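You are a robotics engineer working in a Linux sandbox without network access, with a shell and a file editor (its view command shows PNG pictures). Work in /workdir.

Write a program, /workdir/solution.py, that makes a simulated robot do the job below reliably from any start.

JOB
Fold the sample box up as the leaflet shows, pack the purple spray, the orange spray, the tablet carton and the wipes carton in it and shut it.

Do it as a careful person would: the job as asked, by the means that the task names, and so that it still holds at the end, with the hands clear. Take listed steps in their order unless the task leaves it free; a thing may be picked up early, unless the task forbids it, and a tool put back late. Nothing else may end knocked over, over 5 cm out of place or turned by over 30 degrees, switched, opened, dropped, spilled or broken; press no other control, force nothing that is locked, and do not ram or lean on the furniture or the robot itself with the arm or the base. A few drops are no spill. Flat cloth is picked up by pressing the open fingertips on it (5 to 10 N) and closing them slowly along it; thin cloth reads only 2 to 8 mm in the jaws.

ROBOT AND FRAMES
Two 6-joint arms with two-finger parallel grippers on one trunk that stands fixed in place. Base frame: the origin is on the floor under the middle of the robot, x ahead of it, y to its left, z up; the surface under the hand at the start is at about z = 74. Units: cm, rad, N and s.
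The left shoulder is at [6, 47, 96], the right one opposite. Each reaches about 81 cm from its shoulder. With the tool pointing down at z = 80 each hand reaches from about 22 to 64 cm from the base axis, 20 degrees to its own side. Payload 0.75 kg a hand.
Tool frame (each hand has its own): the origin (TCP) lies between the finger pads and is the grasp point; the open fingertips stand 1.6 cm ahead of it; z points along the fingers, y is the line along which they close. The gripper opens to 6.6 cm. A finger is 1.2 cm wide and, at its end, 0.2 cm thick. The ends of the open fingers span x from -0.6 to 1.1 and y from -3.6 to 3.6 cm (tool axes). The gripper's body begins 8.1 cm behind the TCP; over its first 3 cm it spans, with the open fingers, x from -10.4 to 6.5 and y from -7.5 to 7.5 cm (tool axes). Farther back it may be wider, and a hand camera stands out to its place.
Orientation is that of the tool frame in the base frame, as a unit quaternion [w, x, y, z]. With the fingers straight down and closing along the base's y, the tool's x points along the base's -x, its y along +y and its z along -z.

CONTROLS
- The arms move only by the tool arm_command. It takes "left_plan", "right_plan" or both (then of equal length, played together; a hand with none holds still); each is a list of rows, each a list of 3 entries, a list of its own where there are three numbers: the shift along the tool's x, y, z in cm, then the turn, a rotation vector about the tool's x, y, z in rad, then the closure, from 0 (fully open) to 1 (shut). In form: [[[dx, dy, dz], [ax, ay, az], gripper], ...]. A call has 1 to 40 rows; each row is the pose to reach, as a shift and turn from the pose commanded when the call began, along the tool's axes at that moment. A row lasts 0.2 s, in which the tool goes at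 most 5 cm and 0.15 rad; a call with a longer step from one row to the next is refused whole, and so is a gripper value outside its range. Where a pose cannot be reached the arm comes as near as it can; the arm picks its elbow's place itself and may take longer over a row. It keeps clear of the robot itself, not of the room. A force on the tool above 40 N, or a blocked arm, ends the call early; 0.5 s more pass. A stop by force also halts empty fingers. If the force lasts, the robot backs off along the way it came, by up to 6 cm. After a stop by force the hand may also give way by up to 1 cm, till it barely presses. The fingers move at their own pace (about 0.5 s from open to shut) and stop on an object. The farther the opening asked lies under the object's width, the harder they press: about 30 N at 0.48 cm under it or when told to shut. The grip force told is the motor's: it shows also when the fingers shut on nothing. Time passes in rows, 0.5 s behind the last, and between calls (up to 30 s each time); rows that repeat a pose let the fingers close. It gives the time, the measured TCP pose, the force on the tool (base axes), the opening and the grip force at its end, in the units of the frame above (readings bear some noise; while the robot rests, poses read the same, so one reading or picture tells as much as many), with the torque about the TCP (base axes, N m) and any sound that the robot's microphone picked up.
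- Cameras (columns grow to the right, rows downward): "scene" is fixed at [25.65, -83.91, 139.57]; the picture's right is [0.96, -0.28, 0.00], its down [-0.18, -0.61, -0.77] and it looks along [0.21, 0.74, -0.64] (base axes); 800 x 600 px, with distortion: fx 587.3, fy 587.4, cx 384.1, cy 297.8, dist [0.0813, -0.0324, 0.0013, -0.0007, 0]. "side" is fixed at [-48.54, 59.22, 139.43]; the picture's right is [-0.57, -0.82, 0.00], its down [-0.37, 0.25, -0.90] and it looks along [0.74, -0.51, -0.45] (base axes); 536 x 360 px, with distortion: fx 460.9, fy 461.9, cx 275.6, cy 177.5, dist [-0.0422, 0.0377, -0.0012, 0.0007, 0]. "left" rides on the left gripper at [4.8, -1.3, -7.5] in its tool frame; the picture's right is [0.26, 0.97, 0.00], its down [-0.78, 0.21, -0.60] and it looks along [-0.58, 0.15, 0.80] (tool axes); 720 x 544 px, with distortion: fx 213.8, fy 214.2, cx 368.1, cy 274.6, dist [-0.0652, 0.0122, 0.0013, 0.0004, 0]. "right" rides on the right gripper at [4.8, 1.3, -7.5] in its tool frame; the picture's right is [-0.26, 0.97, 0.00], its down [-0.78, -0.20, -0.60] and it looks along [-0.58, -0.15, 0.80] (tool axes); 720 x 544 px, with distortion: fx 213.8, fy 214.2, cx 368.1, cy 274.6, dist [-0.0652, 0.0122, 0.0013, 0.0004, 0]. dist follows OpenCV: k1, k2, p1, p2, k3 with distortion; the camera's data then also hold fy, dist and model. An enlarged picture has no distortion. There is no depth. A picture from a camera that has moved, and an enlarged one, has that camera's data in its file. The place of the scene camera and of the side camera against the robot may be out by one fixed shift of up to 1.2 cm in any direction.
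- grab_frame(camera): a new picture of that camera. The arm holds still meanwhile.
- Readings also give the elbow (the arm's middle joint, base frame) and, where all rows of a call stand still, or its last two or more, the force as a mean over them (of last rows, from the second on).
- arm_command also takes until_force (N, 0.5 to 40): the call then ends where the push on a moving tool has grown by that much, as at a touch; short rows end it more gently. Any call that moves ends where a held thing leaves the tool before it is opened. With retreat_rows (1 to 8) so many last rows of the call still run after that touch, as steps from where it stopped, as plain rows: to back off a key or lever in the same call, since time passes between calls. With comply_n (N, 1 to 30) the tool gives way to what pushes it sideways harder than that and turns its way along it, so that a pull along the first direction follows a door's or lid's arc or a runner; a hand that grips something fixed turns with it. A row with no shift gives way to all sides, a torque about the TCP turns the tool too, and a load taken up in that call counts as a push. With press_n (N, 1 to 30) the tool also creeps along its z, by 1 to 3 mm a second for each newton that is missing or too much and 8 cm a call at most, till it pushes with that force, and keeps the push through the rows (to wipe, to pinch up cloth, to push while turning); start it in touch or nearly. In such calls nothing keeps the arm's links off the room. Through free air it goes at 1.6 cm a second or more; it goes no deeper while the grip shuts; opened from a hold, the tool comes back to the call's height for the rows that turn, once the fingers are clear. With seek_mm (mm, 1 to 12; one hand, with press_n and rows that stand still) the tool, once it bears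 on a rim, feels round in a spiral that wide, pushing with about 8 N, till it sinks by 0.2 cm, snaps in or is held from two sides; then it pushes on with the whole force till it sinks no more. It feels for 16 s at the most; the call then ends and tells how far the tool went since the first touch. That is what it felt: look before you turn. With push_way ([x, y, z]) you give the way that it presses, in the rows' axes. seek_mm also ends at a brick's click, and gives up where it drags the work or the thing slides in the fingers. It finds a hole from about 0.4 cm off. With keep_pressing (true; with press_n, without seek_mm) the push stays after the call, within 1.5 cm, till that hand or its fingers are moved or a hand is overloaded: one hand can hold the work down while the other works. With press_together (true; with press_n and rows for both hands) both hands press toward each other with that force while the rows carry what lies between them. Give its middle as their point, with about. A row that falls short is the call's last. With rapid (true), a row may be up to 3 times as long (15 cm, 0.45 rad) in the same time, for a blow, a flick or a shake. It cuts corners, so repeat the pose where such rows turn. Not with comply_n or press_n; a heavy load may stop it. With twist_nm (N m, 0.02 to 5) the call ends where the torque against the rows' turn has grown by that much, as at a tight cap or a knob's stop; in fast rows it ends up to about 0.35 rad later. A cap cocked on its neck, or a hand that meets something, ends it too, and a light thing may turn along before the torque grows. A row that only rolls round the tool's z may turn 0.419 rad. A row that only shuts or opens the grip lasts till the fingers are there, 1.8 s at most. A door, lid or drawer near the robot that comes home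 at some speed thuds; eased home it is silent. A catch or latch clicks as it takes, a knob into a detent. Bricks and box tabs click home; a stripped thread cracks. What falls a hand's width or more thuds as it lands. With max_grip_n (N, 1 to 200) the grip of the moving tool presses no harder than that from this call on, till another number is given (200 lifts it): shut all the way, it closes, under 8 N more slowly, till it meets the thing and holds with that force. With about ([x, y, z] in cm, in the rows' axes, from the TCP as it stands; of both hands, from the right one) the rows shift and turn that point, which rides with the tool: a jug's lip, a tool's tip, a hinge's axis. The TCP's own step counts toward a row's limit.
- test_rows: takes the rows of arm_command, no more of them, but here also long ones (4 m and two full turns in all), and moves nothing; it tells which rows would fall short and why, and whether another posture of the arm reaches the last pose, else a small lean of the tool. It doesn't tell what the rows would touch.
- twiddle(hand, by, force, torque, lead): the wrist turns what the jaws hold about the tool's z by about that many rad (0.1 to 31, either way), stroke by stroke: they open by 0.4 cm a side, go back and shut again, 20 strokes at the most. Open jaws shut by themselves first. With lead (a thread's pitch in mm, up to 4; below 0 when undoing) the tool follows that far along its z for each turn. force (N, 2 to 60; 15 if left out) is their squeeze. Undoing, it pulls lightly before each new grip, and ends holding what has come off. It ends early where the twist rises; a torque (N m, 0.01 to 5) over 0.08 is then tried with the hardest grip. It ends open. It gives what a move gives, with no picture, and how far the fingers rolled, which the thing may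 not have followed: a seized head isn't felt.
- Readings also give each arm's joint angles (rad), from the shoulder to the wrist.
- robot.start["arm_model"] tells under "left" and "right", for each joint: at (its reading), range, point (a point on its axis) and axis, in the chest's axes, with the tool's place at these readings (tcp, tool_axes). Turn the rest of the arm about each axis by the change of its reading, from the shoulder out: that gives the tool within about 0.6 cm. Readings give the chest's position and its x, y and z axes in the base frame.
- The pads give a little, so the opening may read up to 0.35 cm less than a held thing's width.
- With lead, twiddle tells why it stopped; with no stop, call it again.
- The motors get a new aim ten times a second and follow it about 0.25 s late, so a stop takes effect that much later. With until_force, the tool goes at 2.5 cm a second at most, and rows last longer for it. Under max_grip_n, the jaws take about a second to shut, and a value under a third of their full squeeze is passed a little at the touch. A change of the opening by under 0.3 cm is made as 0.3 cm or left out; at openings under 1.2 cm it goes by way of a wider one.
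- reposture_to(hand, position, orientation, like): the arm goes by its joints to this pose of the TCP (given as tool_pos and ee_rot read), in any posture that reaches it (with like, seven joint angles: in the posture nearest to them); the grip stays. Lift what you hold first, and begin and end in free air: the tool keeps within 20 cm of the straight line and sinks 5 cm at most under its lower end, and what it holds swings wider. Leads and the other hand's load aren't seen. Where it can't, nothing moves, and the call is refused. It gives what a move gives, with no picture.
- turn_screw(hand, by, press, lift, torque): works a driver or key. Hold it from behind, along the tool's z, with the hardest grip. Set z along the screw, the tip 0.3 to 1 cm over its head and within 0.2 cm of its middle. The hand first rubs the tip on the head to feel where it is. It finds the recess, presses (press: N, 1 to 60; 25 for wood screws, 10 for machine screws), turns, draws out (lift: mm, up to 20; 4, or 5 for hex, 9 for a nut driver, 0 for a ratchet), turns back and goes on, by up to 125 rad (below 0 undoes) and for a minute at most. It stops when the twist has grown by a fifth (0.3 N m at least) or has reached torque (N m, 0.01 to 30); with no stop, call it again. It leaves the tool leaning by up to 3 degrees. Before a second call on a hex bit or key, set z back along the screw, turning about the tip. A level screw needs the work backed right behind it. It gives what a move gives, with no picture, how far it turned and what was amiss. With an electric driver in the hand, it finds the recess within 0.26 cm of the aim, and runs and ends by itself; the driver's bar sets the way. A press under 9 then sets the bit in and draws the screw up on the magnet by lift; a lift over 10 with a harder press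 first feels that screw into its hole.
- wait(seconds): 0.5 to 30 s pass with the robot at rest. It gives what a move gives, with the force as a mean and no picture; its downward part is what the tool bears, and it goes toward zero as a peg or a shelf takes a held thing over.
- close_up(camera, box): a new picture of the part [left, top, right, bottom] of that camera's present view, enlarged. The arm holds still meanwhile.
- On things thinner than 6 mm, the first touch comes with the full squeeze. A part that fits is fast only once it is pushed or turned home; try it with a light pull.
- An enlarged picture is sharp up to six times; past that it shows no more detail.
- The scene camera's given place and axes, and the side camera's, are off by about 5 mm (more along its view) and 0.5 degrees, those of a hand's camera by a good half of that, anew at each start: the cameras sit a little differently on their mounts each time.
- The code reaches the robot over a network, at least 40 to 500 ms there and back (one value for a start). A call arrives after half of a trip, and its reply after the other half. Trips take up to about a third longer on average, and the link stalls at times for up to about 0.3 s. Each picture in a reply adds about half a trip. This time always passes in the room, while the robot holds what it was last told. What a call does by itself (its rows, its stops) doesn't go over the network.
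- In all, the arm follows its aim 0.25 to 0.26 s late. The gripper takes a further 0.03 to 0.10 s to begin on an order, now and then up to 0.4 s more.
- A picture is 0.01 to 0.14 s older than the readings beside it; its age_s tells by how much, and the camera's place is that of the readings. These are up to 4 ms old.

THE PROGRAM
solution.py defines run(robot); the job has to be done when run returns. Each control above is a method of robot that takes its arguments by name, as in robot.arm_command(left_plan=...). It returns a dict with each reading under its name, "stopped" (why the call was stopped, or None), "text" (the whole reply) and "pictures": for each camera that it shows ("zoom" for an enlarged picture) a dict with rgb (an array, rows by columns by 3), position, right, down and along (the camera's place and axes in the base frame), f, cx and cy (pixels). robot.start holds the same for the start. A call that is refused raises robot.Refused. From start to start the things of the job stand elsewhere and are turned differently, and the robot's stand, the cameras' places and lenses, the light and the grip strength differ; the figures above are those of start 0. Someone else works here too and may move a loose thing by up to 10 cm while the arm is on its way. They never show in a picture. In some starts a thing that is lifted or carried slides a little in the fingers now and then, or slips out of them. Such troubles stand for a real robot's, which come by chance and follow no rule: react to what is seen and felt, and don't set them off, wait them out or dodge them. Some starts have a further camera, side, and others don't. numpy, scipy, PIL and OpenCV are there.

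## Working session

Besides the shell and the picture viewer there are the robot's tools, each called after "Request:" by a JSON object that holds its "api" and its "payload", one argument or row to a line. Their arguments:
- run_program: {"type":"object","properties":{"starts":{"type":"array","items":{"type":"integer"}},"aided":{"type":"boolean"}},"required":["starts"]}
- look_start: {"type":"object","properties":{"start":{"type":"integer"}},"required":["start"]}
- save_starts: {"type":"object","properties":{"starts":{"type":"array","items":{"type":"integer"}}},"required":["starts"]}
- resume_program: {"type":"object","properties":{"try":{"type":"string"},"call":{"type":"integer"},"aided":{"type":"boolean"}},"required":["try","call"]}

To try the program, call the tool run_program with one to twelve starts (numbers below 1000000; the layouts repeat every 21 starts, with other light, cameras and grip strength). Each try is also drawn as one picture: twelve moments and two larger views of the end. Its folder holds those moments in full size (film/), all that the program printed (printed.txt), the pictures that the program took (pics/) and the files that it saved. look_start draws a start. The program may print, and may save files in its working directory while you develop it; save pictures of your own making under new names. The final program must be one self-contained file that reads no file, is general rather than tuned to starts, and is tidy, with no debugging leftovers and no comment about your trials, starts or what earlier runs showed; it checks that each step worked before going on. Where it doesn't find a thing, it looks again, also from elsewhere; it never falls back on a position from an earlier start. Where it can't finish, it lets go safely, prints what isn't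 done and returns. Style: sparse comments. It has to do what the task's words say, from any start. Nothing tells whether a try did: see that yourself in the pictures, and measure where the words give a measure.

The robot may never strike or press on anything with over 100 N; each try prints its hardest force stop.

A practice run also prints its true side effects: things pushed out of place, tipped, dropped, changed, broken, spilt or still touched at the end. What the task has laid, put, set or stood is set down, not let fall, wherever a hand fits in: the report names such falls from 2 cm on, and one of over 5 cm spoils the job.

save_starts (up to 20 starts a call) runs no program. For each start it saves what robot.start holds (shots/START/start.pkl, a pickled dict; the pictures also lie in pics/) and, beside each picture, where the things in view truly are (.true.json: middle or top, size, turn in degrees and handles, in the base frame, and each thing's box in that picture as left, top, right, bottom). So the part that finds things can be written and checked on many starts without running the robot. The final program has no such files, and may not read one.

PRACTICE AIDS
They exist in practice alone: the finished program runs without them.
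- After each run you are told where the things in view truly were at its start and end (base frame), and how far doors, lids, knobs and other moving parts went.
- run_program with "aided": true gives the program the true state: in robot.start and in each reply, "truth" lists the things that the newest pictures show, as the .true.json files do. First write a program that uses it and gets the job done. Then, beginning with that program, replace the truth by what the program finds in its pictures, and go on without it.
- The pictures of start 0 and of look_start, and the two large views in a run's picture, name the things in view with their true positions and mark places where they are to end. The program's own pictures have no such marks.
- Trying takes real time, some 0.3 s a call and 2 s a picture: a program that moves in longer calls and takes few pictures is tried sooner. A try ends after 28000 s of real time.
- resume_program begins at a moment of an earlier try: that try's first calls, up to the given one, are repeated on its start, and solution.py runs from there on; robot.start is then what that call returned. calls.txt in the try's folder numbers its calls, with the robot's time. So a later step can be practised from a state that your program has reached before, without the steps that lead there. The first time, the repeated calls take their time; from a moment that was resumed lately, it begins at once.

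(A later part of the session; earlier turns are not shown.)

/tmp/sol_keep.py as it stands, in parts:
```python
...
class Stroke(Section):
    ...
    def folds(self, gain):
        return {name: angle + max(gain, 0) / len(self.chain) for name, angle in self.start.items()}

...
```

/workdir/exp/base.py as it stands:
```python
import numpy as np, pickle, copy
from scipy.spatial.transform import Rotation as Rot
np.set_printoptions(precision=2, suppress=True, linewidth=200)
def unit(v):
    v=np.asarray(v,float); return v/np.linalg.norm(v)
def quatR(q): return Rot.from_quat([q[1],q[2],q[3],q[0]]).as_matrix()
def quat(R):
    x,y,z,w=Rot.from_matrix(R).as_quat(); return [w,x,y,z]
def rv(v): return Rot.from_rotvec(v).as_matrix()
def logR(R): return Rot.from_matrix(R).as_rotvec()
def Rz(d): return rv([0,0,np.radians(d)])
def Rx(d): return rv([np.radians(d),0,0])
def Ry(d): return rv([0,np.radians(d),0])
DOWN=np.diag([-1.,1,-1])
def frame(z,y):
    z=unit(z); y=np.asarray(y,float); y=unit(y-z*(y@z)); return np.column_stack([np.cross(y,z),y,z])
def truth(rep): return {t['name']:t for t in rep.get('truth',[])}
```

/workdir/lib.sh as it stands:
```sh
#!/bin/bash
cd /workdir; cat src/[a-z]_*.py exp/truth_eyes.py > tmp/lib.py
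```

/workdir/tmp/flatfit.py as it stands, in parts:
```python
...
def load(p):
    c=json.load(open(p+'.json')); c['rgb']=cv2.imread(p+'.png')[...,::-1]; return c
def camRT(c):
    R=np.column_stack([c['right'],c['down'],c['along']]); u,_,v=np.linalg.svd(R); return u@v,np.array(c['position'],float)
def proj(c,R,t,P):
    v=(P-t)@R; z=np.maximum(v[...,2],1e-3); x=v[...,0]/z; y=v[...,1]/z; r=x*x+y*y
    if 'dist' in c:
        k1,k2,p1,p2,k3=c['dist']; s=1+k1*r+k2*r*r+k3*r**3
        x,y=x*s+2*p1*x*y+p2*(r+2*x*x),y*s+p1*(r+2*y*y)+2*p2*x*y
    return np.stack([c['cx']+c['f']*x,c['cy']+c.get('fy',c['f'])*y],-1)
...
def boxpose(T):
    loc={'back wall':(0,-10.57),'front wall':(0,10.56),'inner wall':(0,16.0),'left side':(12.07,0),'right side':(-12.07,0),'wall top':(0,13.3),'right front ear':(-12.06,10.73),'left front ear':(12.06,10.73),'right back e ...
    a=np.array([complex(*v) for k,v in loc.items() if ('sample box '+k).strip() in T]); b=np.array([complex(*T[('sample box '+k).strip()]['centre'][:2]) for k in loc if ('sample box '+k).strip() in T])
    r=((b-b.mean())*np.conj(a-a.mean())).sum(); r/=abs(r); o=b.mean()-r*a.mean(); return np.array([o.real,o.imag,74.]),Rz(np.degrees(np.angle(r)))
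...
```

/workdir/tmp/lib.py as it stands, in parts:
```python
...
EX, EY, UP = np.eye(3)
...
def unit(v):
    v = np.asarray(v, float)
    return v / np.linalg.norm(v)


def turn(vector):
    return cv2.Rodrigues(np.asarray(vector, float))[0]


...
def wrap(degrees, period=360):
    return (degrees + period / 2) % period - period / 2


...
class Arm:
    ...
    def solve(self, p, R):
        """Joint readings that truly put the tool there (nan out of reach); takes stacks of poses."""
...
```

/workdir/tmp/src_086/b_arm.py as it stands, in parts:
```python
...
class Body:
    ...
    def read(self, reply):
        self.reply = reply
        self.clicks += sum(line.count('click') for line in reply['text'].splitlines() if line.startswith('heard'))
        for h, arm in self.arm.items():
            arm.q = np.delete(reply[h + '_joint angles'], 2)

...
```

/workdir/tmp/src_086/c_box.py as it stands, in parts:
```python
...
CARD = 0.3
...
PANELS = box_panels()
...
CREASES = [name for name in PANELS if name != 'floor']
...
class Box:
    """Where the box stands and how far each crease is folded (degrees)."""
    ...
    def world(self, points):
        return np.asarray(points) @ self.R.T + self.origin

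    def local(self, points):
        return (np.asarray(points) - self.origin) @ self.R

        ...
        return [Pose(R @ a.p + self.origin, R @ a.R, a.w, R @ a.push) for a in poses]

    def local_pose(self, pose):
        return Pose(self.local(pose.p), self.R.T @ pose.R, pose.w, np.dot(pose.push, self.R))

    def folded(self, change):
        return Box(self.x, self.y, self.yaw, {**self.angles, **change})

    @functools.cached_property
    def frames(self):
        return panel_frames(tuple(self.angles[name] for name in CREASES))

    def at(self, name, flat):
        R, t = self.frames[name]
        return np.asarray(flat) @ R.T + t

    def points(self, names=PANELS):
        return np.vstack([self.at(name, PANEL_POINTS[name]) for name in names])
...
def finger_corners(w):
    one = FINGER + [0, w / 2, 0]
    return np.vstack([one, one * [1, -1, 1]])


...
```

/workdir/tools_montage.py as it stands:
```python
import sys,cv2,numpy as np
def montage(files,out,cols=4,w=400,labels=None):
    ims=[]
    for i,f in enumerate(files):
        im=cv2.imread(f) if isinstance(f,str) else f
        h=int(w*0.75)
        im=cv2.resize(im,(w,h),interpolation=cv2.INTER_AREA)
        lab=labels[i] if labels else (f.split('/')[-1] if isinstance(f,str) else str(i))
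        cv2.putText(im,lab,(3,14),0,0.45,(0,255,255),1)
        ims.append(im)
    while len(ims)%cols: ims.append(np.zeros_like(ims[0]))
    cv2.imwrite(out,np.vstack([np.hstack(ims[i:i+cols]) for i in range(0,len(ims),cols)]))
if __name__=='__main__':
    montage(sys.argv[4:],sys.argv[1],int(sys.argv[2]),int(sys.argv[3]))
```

View /workdir/tmp/m.png

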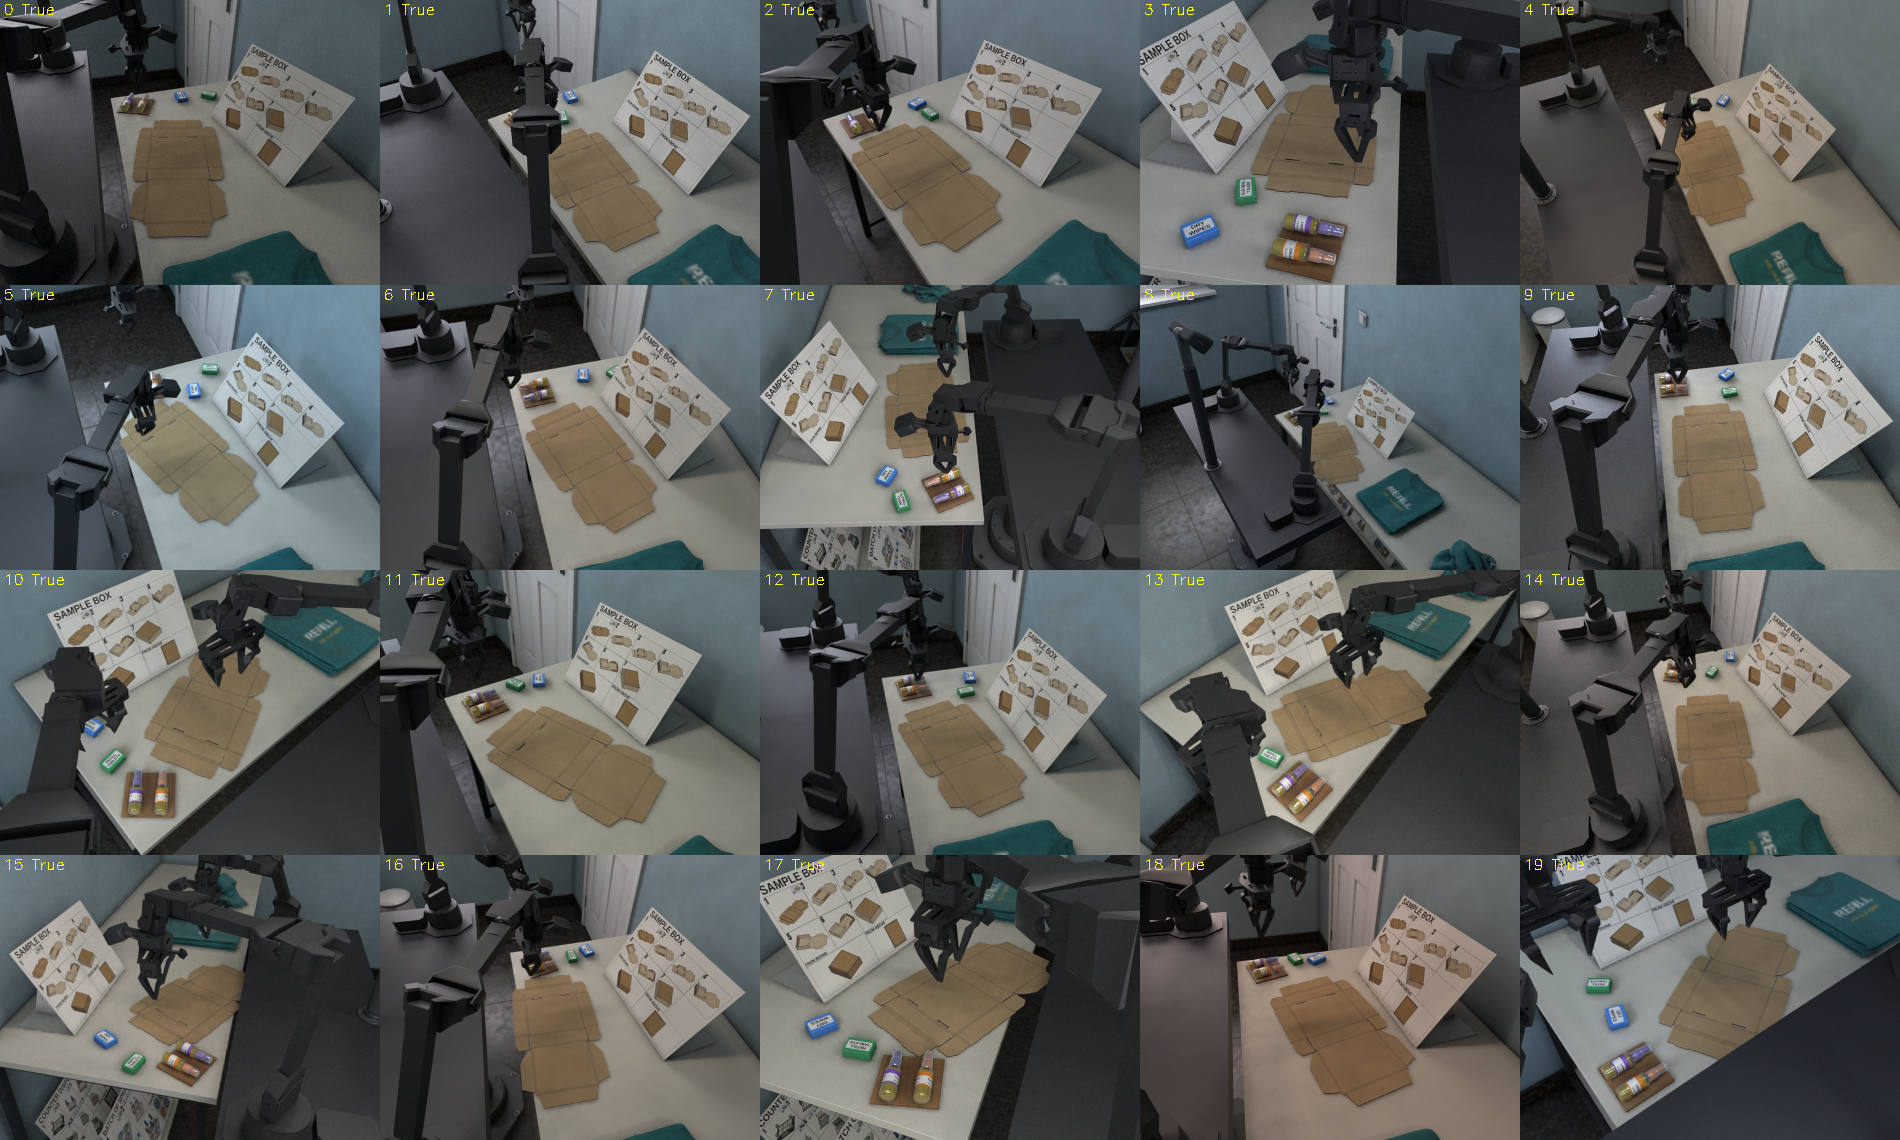

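```bash
cd /workdir && cat > tmp/col.py <<'EOF'
exec(open('tmp/flatfit.py').read().split("if __name__")[0])
np.set_printoptions(precision=2,suppress=True,linewidth=200)
rows=[]
for st in range(20):
    T={}
    for cn in ['scene','left','right','side']:
        for t in json.load(open(f'shots/{st}/pics/000_{cn}.true.json'))['things']: T[t['name']]=t
    C,B=boxpose(T); S=pickle.load(open(f'shots/{st}/start.pkl','rb')); out=[]
    for cn in ['scene','side','left','right']:
        c=S['pictures'][cn]; R,t=camRT(c); im=cv2.GaussianBlur(c['rgb'].astype('f4'),(0,0),1); H,W=im.shape[:2]
        def med(P):
            uv=proj(c,R,t,P@B.T+C); ok=(uv>0).all(1)&(uv[:,0]<W-1)&(uv[:,1]<H-1)&(((P@B.T+C-t)@R)[:,2]>1)
            v=im[uv[ok,1].astype(int),uv[ok,0].astype(int)]; v=v[v.mean(1)>70]
            return np.median(v,0) if len(v)>10 else np.full(3,np.nan)
        g=np.array([(x,y,0) for x in np.arange(-8,8) for y in np.arange(-25,14)],float)
        o=np.array([(x,y,0) for x in np.arange(17,22,.5) for y in np.arange(-36,10)],float)
        a,b=med(g),med(o); f=lambda v:(np.log(v[0]/v[2]),np.log(v[1]/np.sqrt(v[0]*v[2])),v.mean())
        out.append('%5.2f %5.2f %3.0f /%5.2f %5.2f %3.0f'%(*f(a),*f(b)))
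    print('%2d'%st,' | '.join(out))
EOF
python3 tmp/col.py; cd runs/082_start9/pics; python3 - <<'EOF'
import cv2,numpy as np
a=cv2.imread('1037_right.png')[0:290,320:700]; b=cv2.imread('874_left.png')[0:290,120:500]
cv2.imwrite('/workdir/tmp/m.png',cv2.resize(np.hstack([a,b]),None,fx=2.4,fy=2.4,interpolation=cv2.INTER_CUBIC))
EOF
```

```text
 0  0.45  0.06  79 / 0.07  0.03 116 |  0.45  0.06 111 / 0.09  0.03 156 |  0.46  0.06 122 / 0.10  0.02 174 |  0.49  0.06 112 / 0.12  0.03 160
 1  0.41  0.05  99 / 0.04  0.02 144 |  0.49  0.05  82 / 0.12  0.01 121 |  0.42  0.06  96 / 0.05  0.02 138 |  0.41  0.06 110 / 0.04  0.02 147
 2  0.42  0.05  95 / 0.07  0.02 139 |  0.48  0.05  95 / 0.12  0.02 136 |  0.46  0.06 104 /  nan   nan nan |  0.42  0.06 110 / 0.04  0.03 158
 3  0.37  0.05  89 /-0.01 -0.00 143 |  0.41  0.05 100 / 0.04  0.00 135 |  0.39  0.04 105 /  nan   nan nan |  0.51  0.02 106 / 0.14 -0.02 142
 4  0.57  0.06  98 / 0.19  0.02 139 |  0.49  0.08  85 / 0.12  0.05 127 |  0.51  0.08 113 /  nan   nan nan |  0.45  0.07 100 / 0.07  0.04 145
 5  0.26  0.07 118 /-0.10  0.03 168 |  0.34  0.06  99 / 0.01  0.02 134 |  0.34  0.06 126 /  nan   nan nan |  0.30  0.07 128 /-0.04  0.03 172
 6  0.45  0.06 105 / 0.08  0.02 137 |  0.46  0.06 101 / 0.09  0.02 126 |  0.45  0.06 139 /  nan   nan nan |  0.46  0.07 121 / 0.11  0.03 155
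 7  0.43  0.06 100 / 0.05  0.02 144 |  0.47  0.07  93 / 0.10  0.03 130 |  0.43  0.04 122 /  nan   nan nan |  0.49  0.07 110 / 0.12  0.03 159
 8  0.36  0.06  95 /-0.01  0.02 135 |  0.37  0.05  95 / 0.01  0.02 135 |  0.40  0.04 126 / 0.03  0.01 177 |  0.45  0.04 111 / 0.08  0.00 157
 9  0.42  0.06 109 / 0.04  0.02 159 |  0.42  0.06 103 / 0.03  0.02 154 |  0.41  0.06 119 / 0.05  0.03 155 |  0.42  0.05 123 / 0.05  0.01 179
10  0.41  0.07 103 / 0.05  0.03 155 |  0.31  0.09  95 /-0.05  0.05 139 |  0.41  0.05  96 /  nan   nan nan |  0.42  0.06 107 / 0.05  0.02 151
11  0.45  0.08 102 / 0.07  0.03 143 |  0.46  0.07  92 / 0.09  0.03 137 |  0.42  0.08 118 /  nan   nan nan |  0.43  0.09 121 / 0.06  0.04 167
12  0.44  0.06  97 / 0.07  0.03 134 |  0.48  0.05  89 / 0.11  0.01 119 |  0.47  0.06 109 /  nan   nan nan |  0.48  0.06  98 / 0.11  0.02 132
13  0.49  0.07 108 / 0.11  0.03 146 |  0.49  0.08 102 / 0.13  0.05 145 |  0.57  0.06 126 /  nan   nan nan |  0.56  0.07 118 / 0.18  0.04 157
14  0.52  0.06  99 / 0.15  0.02 143 |  0.43  0.06 106 / 0.08  0.03 147 |  0.46  0.06  96 / 0.08  0.03 133 |  0.53  0.06 108 / 0.15  0.02 159
15  0.47  0.06  95 / 0.11  0.02 136 |  0.42  0.06  92 / 0.06  0.03 136 |  0.45  0.06 104 / 0.07  0.02 151 |  0.45  0.05  94 / 0.07  0.02 134
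16  0.49  0.05  96 / 0.12  0.02 140 |  0.45  0.06  99 / 0.09  0.03 147 |  0.47  0.06 129 /  nan   nan nan |  0.46  0.06 110 / 0.08  0.02 156
17  0.45  0.07  95 / 0.08  0.03 129 |  0.36  0.05  98 / 0.02  0.02 135 |  0.43  0.05 105 / 0.06  0.02 144 |  0.45  0.06 116 / 0.08  0.03 160
18  0.61  0.03  91 / 0.23 -0.01 120 |  0.42  0.04  93 / 0.06  0.00 134 |  0.50  0.06 103 / 0.12  0.02 137 |  0.52  0.09 110 / 0.16  0.04 153
19  0.33  0.05  94 /-0.03  0.02 142 |  0.46  0.04  98 / 0.10  0.00 143 |  0.40  0.06 105 / 0.04  0.02 168 |  0.43  0.06 113 / 0.06  0.02 164
```

View /workdir/tmp/m.png

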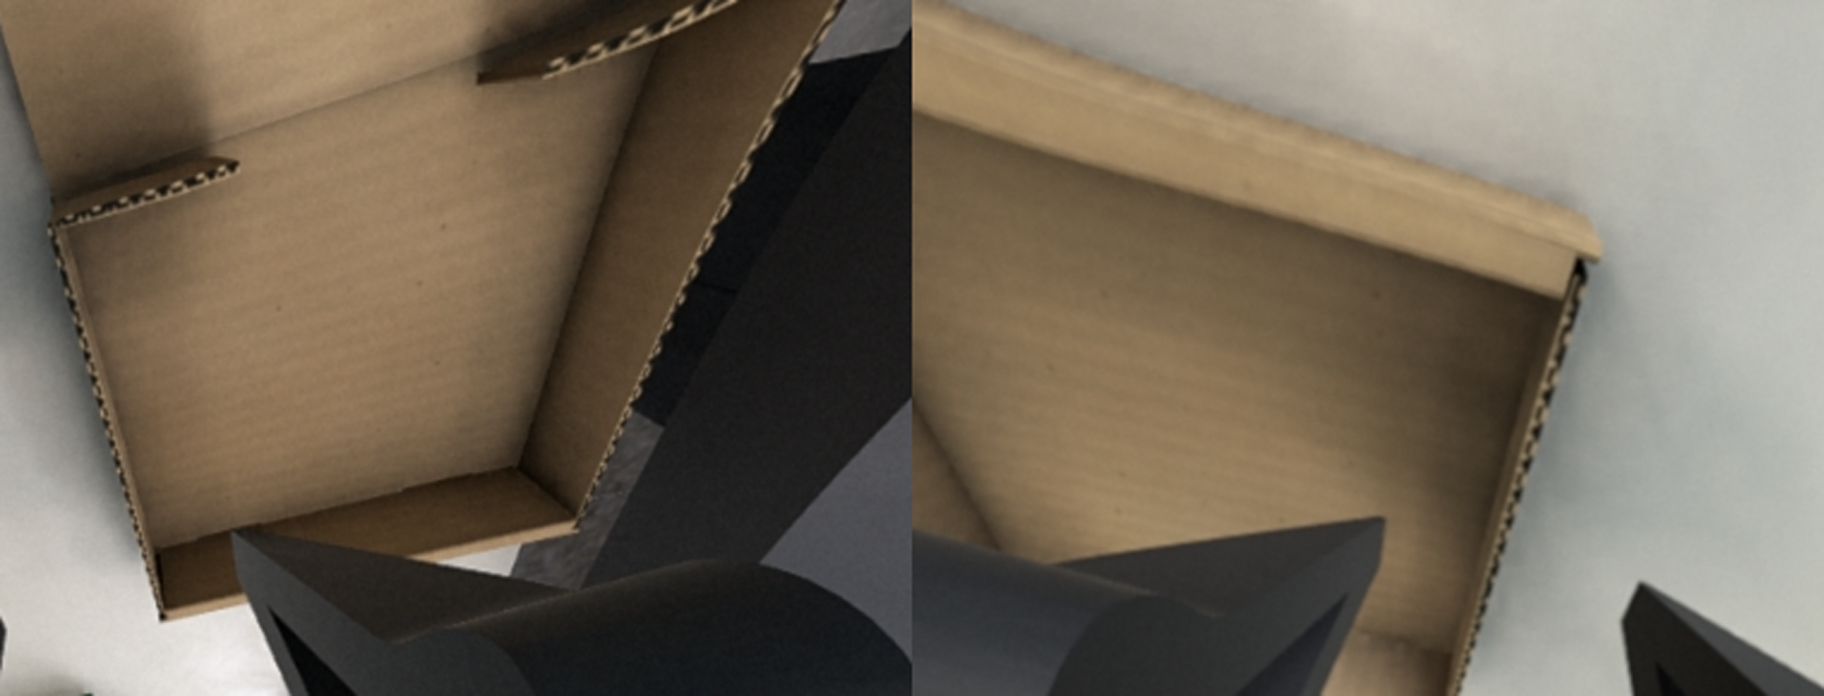

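```bash
cd /workdir && cat > src/d_view.py <<'EOF'
# ---------------------------------------------------------------- fitting shapes to pictures

BROWN, DARK, COARSE = 0.12, 0.42, 4
OFFSETS = np.arange(-12, 12.1, 0.75)
Edges = namedtuple('Edges', 'panel point way beside face crease')


def box_edges():
    """Points on both faces along the blank's cut edges and creases."""
    found = []
    for index, (name, panel) in enumerate(PANELS.items()):
        children = [child for child in PANELS.values() if child.parent == name]
        for a, b in zip(panel.outline, np.roll(panel.outline, -1, 0)):
            middle, count = (a + b) / 2, int(np.linalg.norm(b - a) / 0.55)
            if count < 3 or any(abs((middle - child.hinge) @ child.out) < 0.01 for child in children):
                continue
            crease = abs((middle - panel.hinge) @ panel.out) < 0.01
            found += [(index, point + UP * face * CARD / 2, unit(b - a), np.cross(unit(b - a), UP), face, crease)
                      for point in np.linspace(a, b, count + 1)[1:-1] for face in (-1, 1)]
    return Edges(*map(np.array, zip(*found)))


def carries(crease, name):
    return name is not None and (name == crease or carries(crease, PANELS[name].parent))


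EDGES = box_edges()
PARENTS = np.array([list(PANELS).index(panel.parent or 'floor') for panel in PANELS.values()])
CARRIED = np.array([[carries(crease, name) for crease in CREASES] for name in PANELS])
OUTLINES = {name: np.vstack([np.linspace(a, b, int(np.linalg.norm(b - a) / 4) + 1, endpoint=False)
                             for a, b in zip(panel.outline, np.roll(panel.outline, -1, 0))])
            for name, panel in PANELS.items()}
BORDERS = {name: ConvexHull(panel.outline[:, :2]).equations for name, panel in PANELS.items()}


def white_of(picture):
    rgb = picture['rgb'][::4, ::4].reshape(-1, 3).astype('f4')
    return np.median(rgb[rgb.sum(1) > np.percentile(rgb.sum(1), 85)], axis=0)


def camera_axes(picture):
    u, _, v = np.linalg.svd(np.column_stack([picture[axis] for axis in ('right', 'down', 'along')]))
    return u @ v


class View:
    """A picture without its distortion and colour cast, and the place that it was taken from."""

    def __init__(self, picture, white, R, t, hands=()):
        self.R, self.t = R, t
        self.f, self.c = np.array([picture['f'], picture.get('fy', picture['f'])]), np.array([picture['cx'], picture['cy']])
        K = np.array([[self.f[0], 0, self.c[0]], [0, self.f[1], self.c[1]], [0, 0, 1]])
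        rgb = cv2.undistort(np.ascontiguousarray(picture['rgb']), K, np.array(picture.get('dist', [0.0] * 5)))
        rgb = cv2.GaussianBlur(rgb.astype('f4'), (0, 0), 0.7) / white
        self.rgb = rgb / np.percentile(rgb[::8, ::8].mean(2), 93)
        light, brown = self.rgb.mean(2), self.rgb[..., 0] - self.rgb[..., 2]
        self.free = np.ones(light.shape, 'f4')
        for pose in hands:
            for finger in np.split(finger_corners(pose.w) @ pose.R.T + pose.p, 2):
                if ((finger - t) @ R[:, 2]).max() > 3:
                    cv2.fillConvexPoly(self.free, cv2.convexHull(self.pixels(finger).astype('i4')), 0)
        self.free = cv2.erode(self.free, np.ones((9, 9)), borderValue=0)
        self.lit = self.free * ((light > DARK) | (brown > BROWN))
        self.features = np.dstack([np.log(light + 0.1), 1.5 * brown])
        self.card = self.shrunk(np.clip((brown - BROWN) / 0.06, -1, 1) * self.lit)

    @staticmethod
    def shrunk(image):
        return cv2.resize(image.astype('f4'), None, fx=1 / COARSE, fy=1 / COARSE, interpolation=cv2.INTER_AREA)

    def pixels(self, points):
        v = (points - self.t) @ self.R
        return np.clip(v[..., :2] / np.maximum(v[..., 2:], 0.5) * self.f + self.c, -9000, 9000)

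    @staticmethod
    def sample(image, pixels):
        return cv2.remap(image, np.atleast_3d(pixels).astype('f4'), None, cv2.INTER_LINEAR)

    def silhouette(self, polygons):
        mask = np.zeros(self.card.shape, 'u1')
        corners = (((self.pixels(np.vstack(polygons)) + 0.5) / COARSE - 0.5) * 16).astype('i4')
        for polygon in np.split(corners, np.cumsum([len(polygon) for polygon in polygons])[:-1]):
            cv2.fillPoly(mask, [polygon], 1, shift=4)
        return mask > 0

    def cover(self, box):
        """How many more pixels of card than of other things lie within the box's silhouette."""
        return self.card[self.silhouette([box.world(box.at(name, OUTLINES[name])) for name in PANELS])].sum() * COARSE ** 2

    def visible(self, box):
        """(indices, points, directions) of the edge points that face the camera and are not hidden."""
        turns, shifts = map(np.array, zip(*(box.frames[name] for name in PANELS)))
        angles, eye = np.array([0] + [box.angles[name] for name in CREASES])[EDGES.panel], box.local(self.t)
        mitre = EDGES.crease * np.tan(np.radians(np.minimum(angles, 110)) / 2) * np.where(EDGES.face > 0, -CARD / 2, CARD / 4)
        R = turns[EDGES.panel]
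        points = np.einsum('nij,nj->ni', R, EDGES.point + EDGES.beside * mitre[:, None]) + shifts[EDGES.panel]
        rays = eye - points
        rays, far = rays / np.linalg.norm(rays, axis=1)[:, None], np.linalg.norm(rays, axis=1)
        first = (R[:, :, 2] * rays).sum(1) * EDGES.face
        second = np.where(EDGES.crease, (turns[PARENTS[EDGES.panel], :, 2] * rays).sum(1) * EDGES.face,
                          np.einsum('nij,nj,ni->n', R, EDGES.beside, rays))
        facing = np.where(EDGES.crease & (EDGES.face > 0), np.minimum(first, second), np.maximum(first, second))
        seen = (facing > 0.05) & ~(EDGES.crease & (angles < 20)) & ((box.world(points) - self.t) @ self.R[:, 2] > 4)
        seen &= self.sample(self.free, self.pixels(box.world(points))[None])[0] > 0.5
        which = np.flatnonzero(seen)
        for index, name in enumerate(PANELS):
            start, way = (points[which] - shifts[index]) @ turns[index], rays[which] @ turns[index]
            length = (CARD / 2 - start[:, 2]) / (way[:, 2] + 1e-9)
            outside = ((start + way * length[:, None])[:, :2] @ BORDERS[name][:, :2].T + BORDERS[name][:, 2]).max(1)
            which = which[(outside > 0.1) | (length < 0.1) | (length > far[which]) | (EDGES.panel[which] == index)]
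        return which, box.world(points[which]), np.einsum('nij,nj->ni', R[which], EDGES.way[which]) @ box.R.T

    def profiles(self, points, ways, offsets=OFFSETS):
        """How sharply the picture changes across each edge, and how many pixels the edge moves when its point does."""
        line = np.cross(points - self.t, ways) @ self.R
        line /= np.linalg.norm(line[:, :2], axis=1)[:, None] + 1e-9
        across, pixels = line[:, None, :2], self.pixels(points)[:, None] + offsets[:, None] * line[:, None, :2]
        along = across[..., ::-1] * [1.2, -1.2]
        change = sum(self.sample(self.features, pixels + along * k + across * d) * d for k in (-1, 1) for d in (-0.9, 0.9))
        change = (change ** 2).sum(2)
        return (change / (change + 0.12 ** 2) * self.sample(self.free, pixels),
                line @ self.R.T * (self.f[0] / ((points - self.t) @ self.R[:, 2]))[:, None])

    def contour(self, box):
        """(panel, length in pixels, how sharp it is in the picture) for each piece of edge that is lit and in view."""
        which, points, ways = self.visible(box)
        if not len(which):
            return np.zeros((3, 0), int)
        lit = self.sample(cv2.blur(self.lit, (7, 7)), self.pixels(points)[None])[0] > 0.1
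        length = np.linalg.norm(self.pixels(points + ways * 0.55) - self.pixels(points), axis=1)
        return EDGES.panel[which], np.minimum(length, 8) * lit, self.profiles(points, ways, np.array([-1.0, 0, 1]))[0].mean(1)

    def agreement(self, box):
        _, length, sharp = self.contour(box)
        return length @ (sharp - 0.35) + self.cover(box) / 8

    def move(self, shift, spin):
        self.t, self.R = self.t + shift, turn(spin) @ self.R


def climb(score, start, steps, halvings=4):
    """The values near start with the highest score."""
    values, best = np.array(start, float), score(start)
    for size in 0.5 ** np.arange(halvings + 1):
        better = True
        while better:
            better = False
            for step in np.vstack([steps, np.negative(steps)]) * size:
                while (value := score(values + step)) > best:
                    values, best, better = values + step, value, True
    return values, best


def adjust(views, box, spread, slack, widths=((5, 3.5), (2.5, 1.8), (1.3, 1.0))):
    """Bring the box's edges onto those in the pictures, the cameras giving way by slack (cm, rad).

    spread tells how unsure x, y, yaw and the folds are. Returns the box and what the pictures tell (an inverse covariance).
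    """
    prior = 1 / np.concatenate([spread] + [np.repeat(slack, 3)] * len(views)) ** 2
    total, size = np.zeros(len(prior)), len(spread)
    for stage in widths:
        axes, hinges = np.transpose([(box.R @ box.frames[name][0] @ np.cross(PANELS[name].out, UP),
                                      box.world(box.at(name, PANELS[name].hinge))) for name in CREASES], (1, 0, 2))
        J, sharp, weight = np.zeros((0, len(prior))), np.zeros((0, len(OFFSETS))), np.zeros(0)
        for k, view in enumerate(views):
            which, points, ways = view.visible(box)
            if not len(which):
                continue
            profiles, pull = view.profiles(points, ways)
            rows = np.zeros((len(which), len(prior)))
            rows[:, :2], rows[:, 2] = pull[:, :2], np.radians(np.cross(points - box.origin, pull)[:, 2])
            rows[:, 3:size] = np.radians((np.cross(points[:, None] - hinges, pull[:, None]) * axes).sum(2)) * CARRIED[EDGES.panel[which]]
            rows[:, size + 6 * k:size + 6 * k + 6] = -np.hstack([pull, np.cross(points - view.t, pull)])
            J, sharp = np.vstack([J, rows]), np.vstack([sharp, profiles ** 2])
            weight = np.append(weight, 0.15 / (0.5 ** 2 + 0.06 ** 2 * (pull ** 2).sum(1)))
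        step = np.zeros(len(prior))
        for width in np.repeat(stage, 5):
            near = sharp * np.exp(-0.5 * ((OFFSETS - (J @ step)[:, None]) / width) ** 2)
            mass = near.sum(1) + 1e-9
            trust = weight * mass / (mass + 0.8)
            known = J.T @ (J * trust[:, None])
            step = np.linalg.solve(known + np.diag(prior), J.T @ (trust * (near @ OFFSETS) / mass) - prior * total)
        total += step
        box = box.stepped(step[:size])
        for view, change in zip(views, step[size:].reshape(-1, 6)):
            view.move(change[:3], change[3:])
    return box, known


EOF
python3 - <<'EOF'
s=open('/workdir/src/c_box.py').read()
s=s.replace('''    @functools.cached_property
    def frames(self):''','''    def stepped(self, step):
        """The box moved by step: x, y, yaw and then the folds."""
        angles = {name: self.angles[name] + more for name, more in zip(CREASES, step[3:])}
        return Box(self.x + step[0], self.y + step[1], self.yaw + step[2], {**self.angles, **angles})

    @functools.cached_property
    def frames(self):''')
open('/workdir/src/c_box.py','w').write(s)
EOF
./lib.sh; cat > tmp/v1.py <<'EOF'
exec(open('tmp/lib.py').read())
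import pickle,json,time,glob
from tools_montage import montage
def truth(st):
    T={}
    for cn in ['scene','left','right','side']:
        for t in json.load(open(f'shots/{st}/pics/000_{cn}.true.json'))['things']: T[t['name']]=t
    return T
def draw(v,box,scale=1):
    im=np.ascontiguousarray((np.clip(v.rgb,0,1.2)*200*(0.6+.4*v.free[...,None])).astype('u1')[...,::-1])
    im=cv2.resize(im,None,fx=scale,fy=scale,interpolation=cv2.INTER_CUBIC)
    w,p,d=v.visible(box)
    if len(w):
      for u,s in zip(v.pixels(p),v.contour(box)[2]): cv2.circle(im,tuple(int(a) for a in ((u+.5)*scale-.5).round()),1,(0,255,0) if s>.35 else (0,0,255),-1)
    return im
if __name__=='__main__':
  ims=[]
  for st in range(20):
    S=pickle.load(open(f'shots/{st}/start.pkl','rb')); T=truth(st); b=T['sample box']; tb=Box(*b['centre'][:2],wrap(b['yaw']-180))
    V=[View(p,white_of(p),camera_axes(p),np.array(p['position'])) for p in [S['pictures']['scene']]]
    t0=time.time()
    score=lambda v:sum(w.cover(Box(*v)) for w in V)
    seeds=sorted(itertools.product((34,44,54),(-24,-12,0,12),range(-180,180,30)),key=score)[-4:]
    v,best=max((climb(score,s,np.diag([4,4,12])) for s in seeds),key=lambda r:r[1]); t1=time.time()
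    box,known=adjust(V,Box(*v),np.r_[2,2,5,[.01]*14],(.3,.005)); t2=time.time()
    _,l,s=V[0].contour(box)
    print(st,v-[tb.x,tb.y,tb.yaw],np.array([box.x-tb.x,box.y-tb.y,box.yaw-tb.yaw]),'q %.2f %d'%(l@(s>.35)/l.sum(),l.sum()),'%.2f %.2f'%(t1-t0,t2-t1))
    ims.append(draw(V[0],box))
  montage([ims[i] for i in (4,8,10,15,18,19)],'tmp/m.png',3,640)
EOF
PYTHONPATH=$PYTHONPATH:. python3 tmp/v1.py
```

```text
0 [1.1 1.  0. ] [ 0.56 -0.43 -0.09] q 1.00 1167 0.13 0.02
1 [-0.05 -0.35  0.5 ] [-0.61 -0.79 -0.19] q 1.00 1077 0.13 0.02
2 [ 1.05  0.6  -0.5 ] [-0.02 -0.08 -0.26] q 1.00 1472 0.13 0.02
3 [ 0.2   1.05 -0.5 ] [-0.08  1.38 -0.28] q 1.00 1064 0.12 0.02
4 [-1.6  1.2  0. ] [-1.96  0.39  0.21] q 0.84 1008 0.11 0.02
5 [-0.95  1.3   0.5 ] [-1.16  0.71  0.3 ] q 1.00 1383 0.12 0.02
6 [1.35 1.4  0.  ] [-0.27 -1.22  0.24] q 1.00 1387 0.11 0.02
7 [ 0.2   0.55 -1.  ] [ 0.3   1.02 -0.24] q 1.00 707 0.11 0.01
8 [-0.4   1.45 -0.5 ] [-1.12  0.96  0.91] q 0.95 580 0.12 0.02
9 [ 1.2  1.4 -0.5] [ 0.6   0.04 -0.05] q 1.00 1120 0.11 0.01
10 [-0.9   1.85  0.5 ] [-1.04  1.49  0.75] q 0.99 1202 0.11 0.02
11 [-0.5  0.4 -2. ] [-0.76  0.55 -0.55] q 1.00 1586 0.11 0.02
12 [-1.05  0.    0.25] [-1.37  0.17  0.16] q 1.00 1308 0.12 0.02
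13 [0.6  0.85 0.75] [-0.19  2.18  0.99] q 1.00 1359 0.12 0.02
14 [-0.55  0.6   0.5 ] [-0.62  0.61  0.76] q 0.98 1033 0.13 0.01
15 [ 0.85 -0.6   0.25] [ 0.77 -0.45  0.53] q 0.99 946 0.12 0.02
16 [ 0.7  -0.15  0.25] [ 0.54 -0.7   0.58] q 0.99 1144 0.11 0.01
17 [ 1.6 -0.1  0.5] [1.19 0.63 0.84] q 1.00 1480 0.11 0.02
18 [0.  1.3 1. ] [-0.52 -0.03  0.02] q 1.00 1407 0.10 0.02
19 [ 0.95 -0.2  -0.25] [ 0.53  0.1  -0.34] q 0.99 1135 0.12 0.02
```

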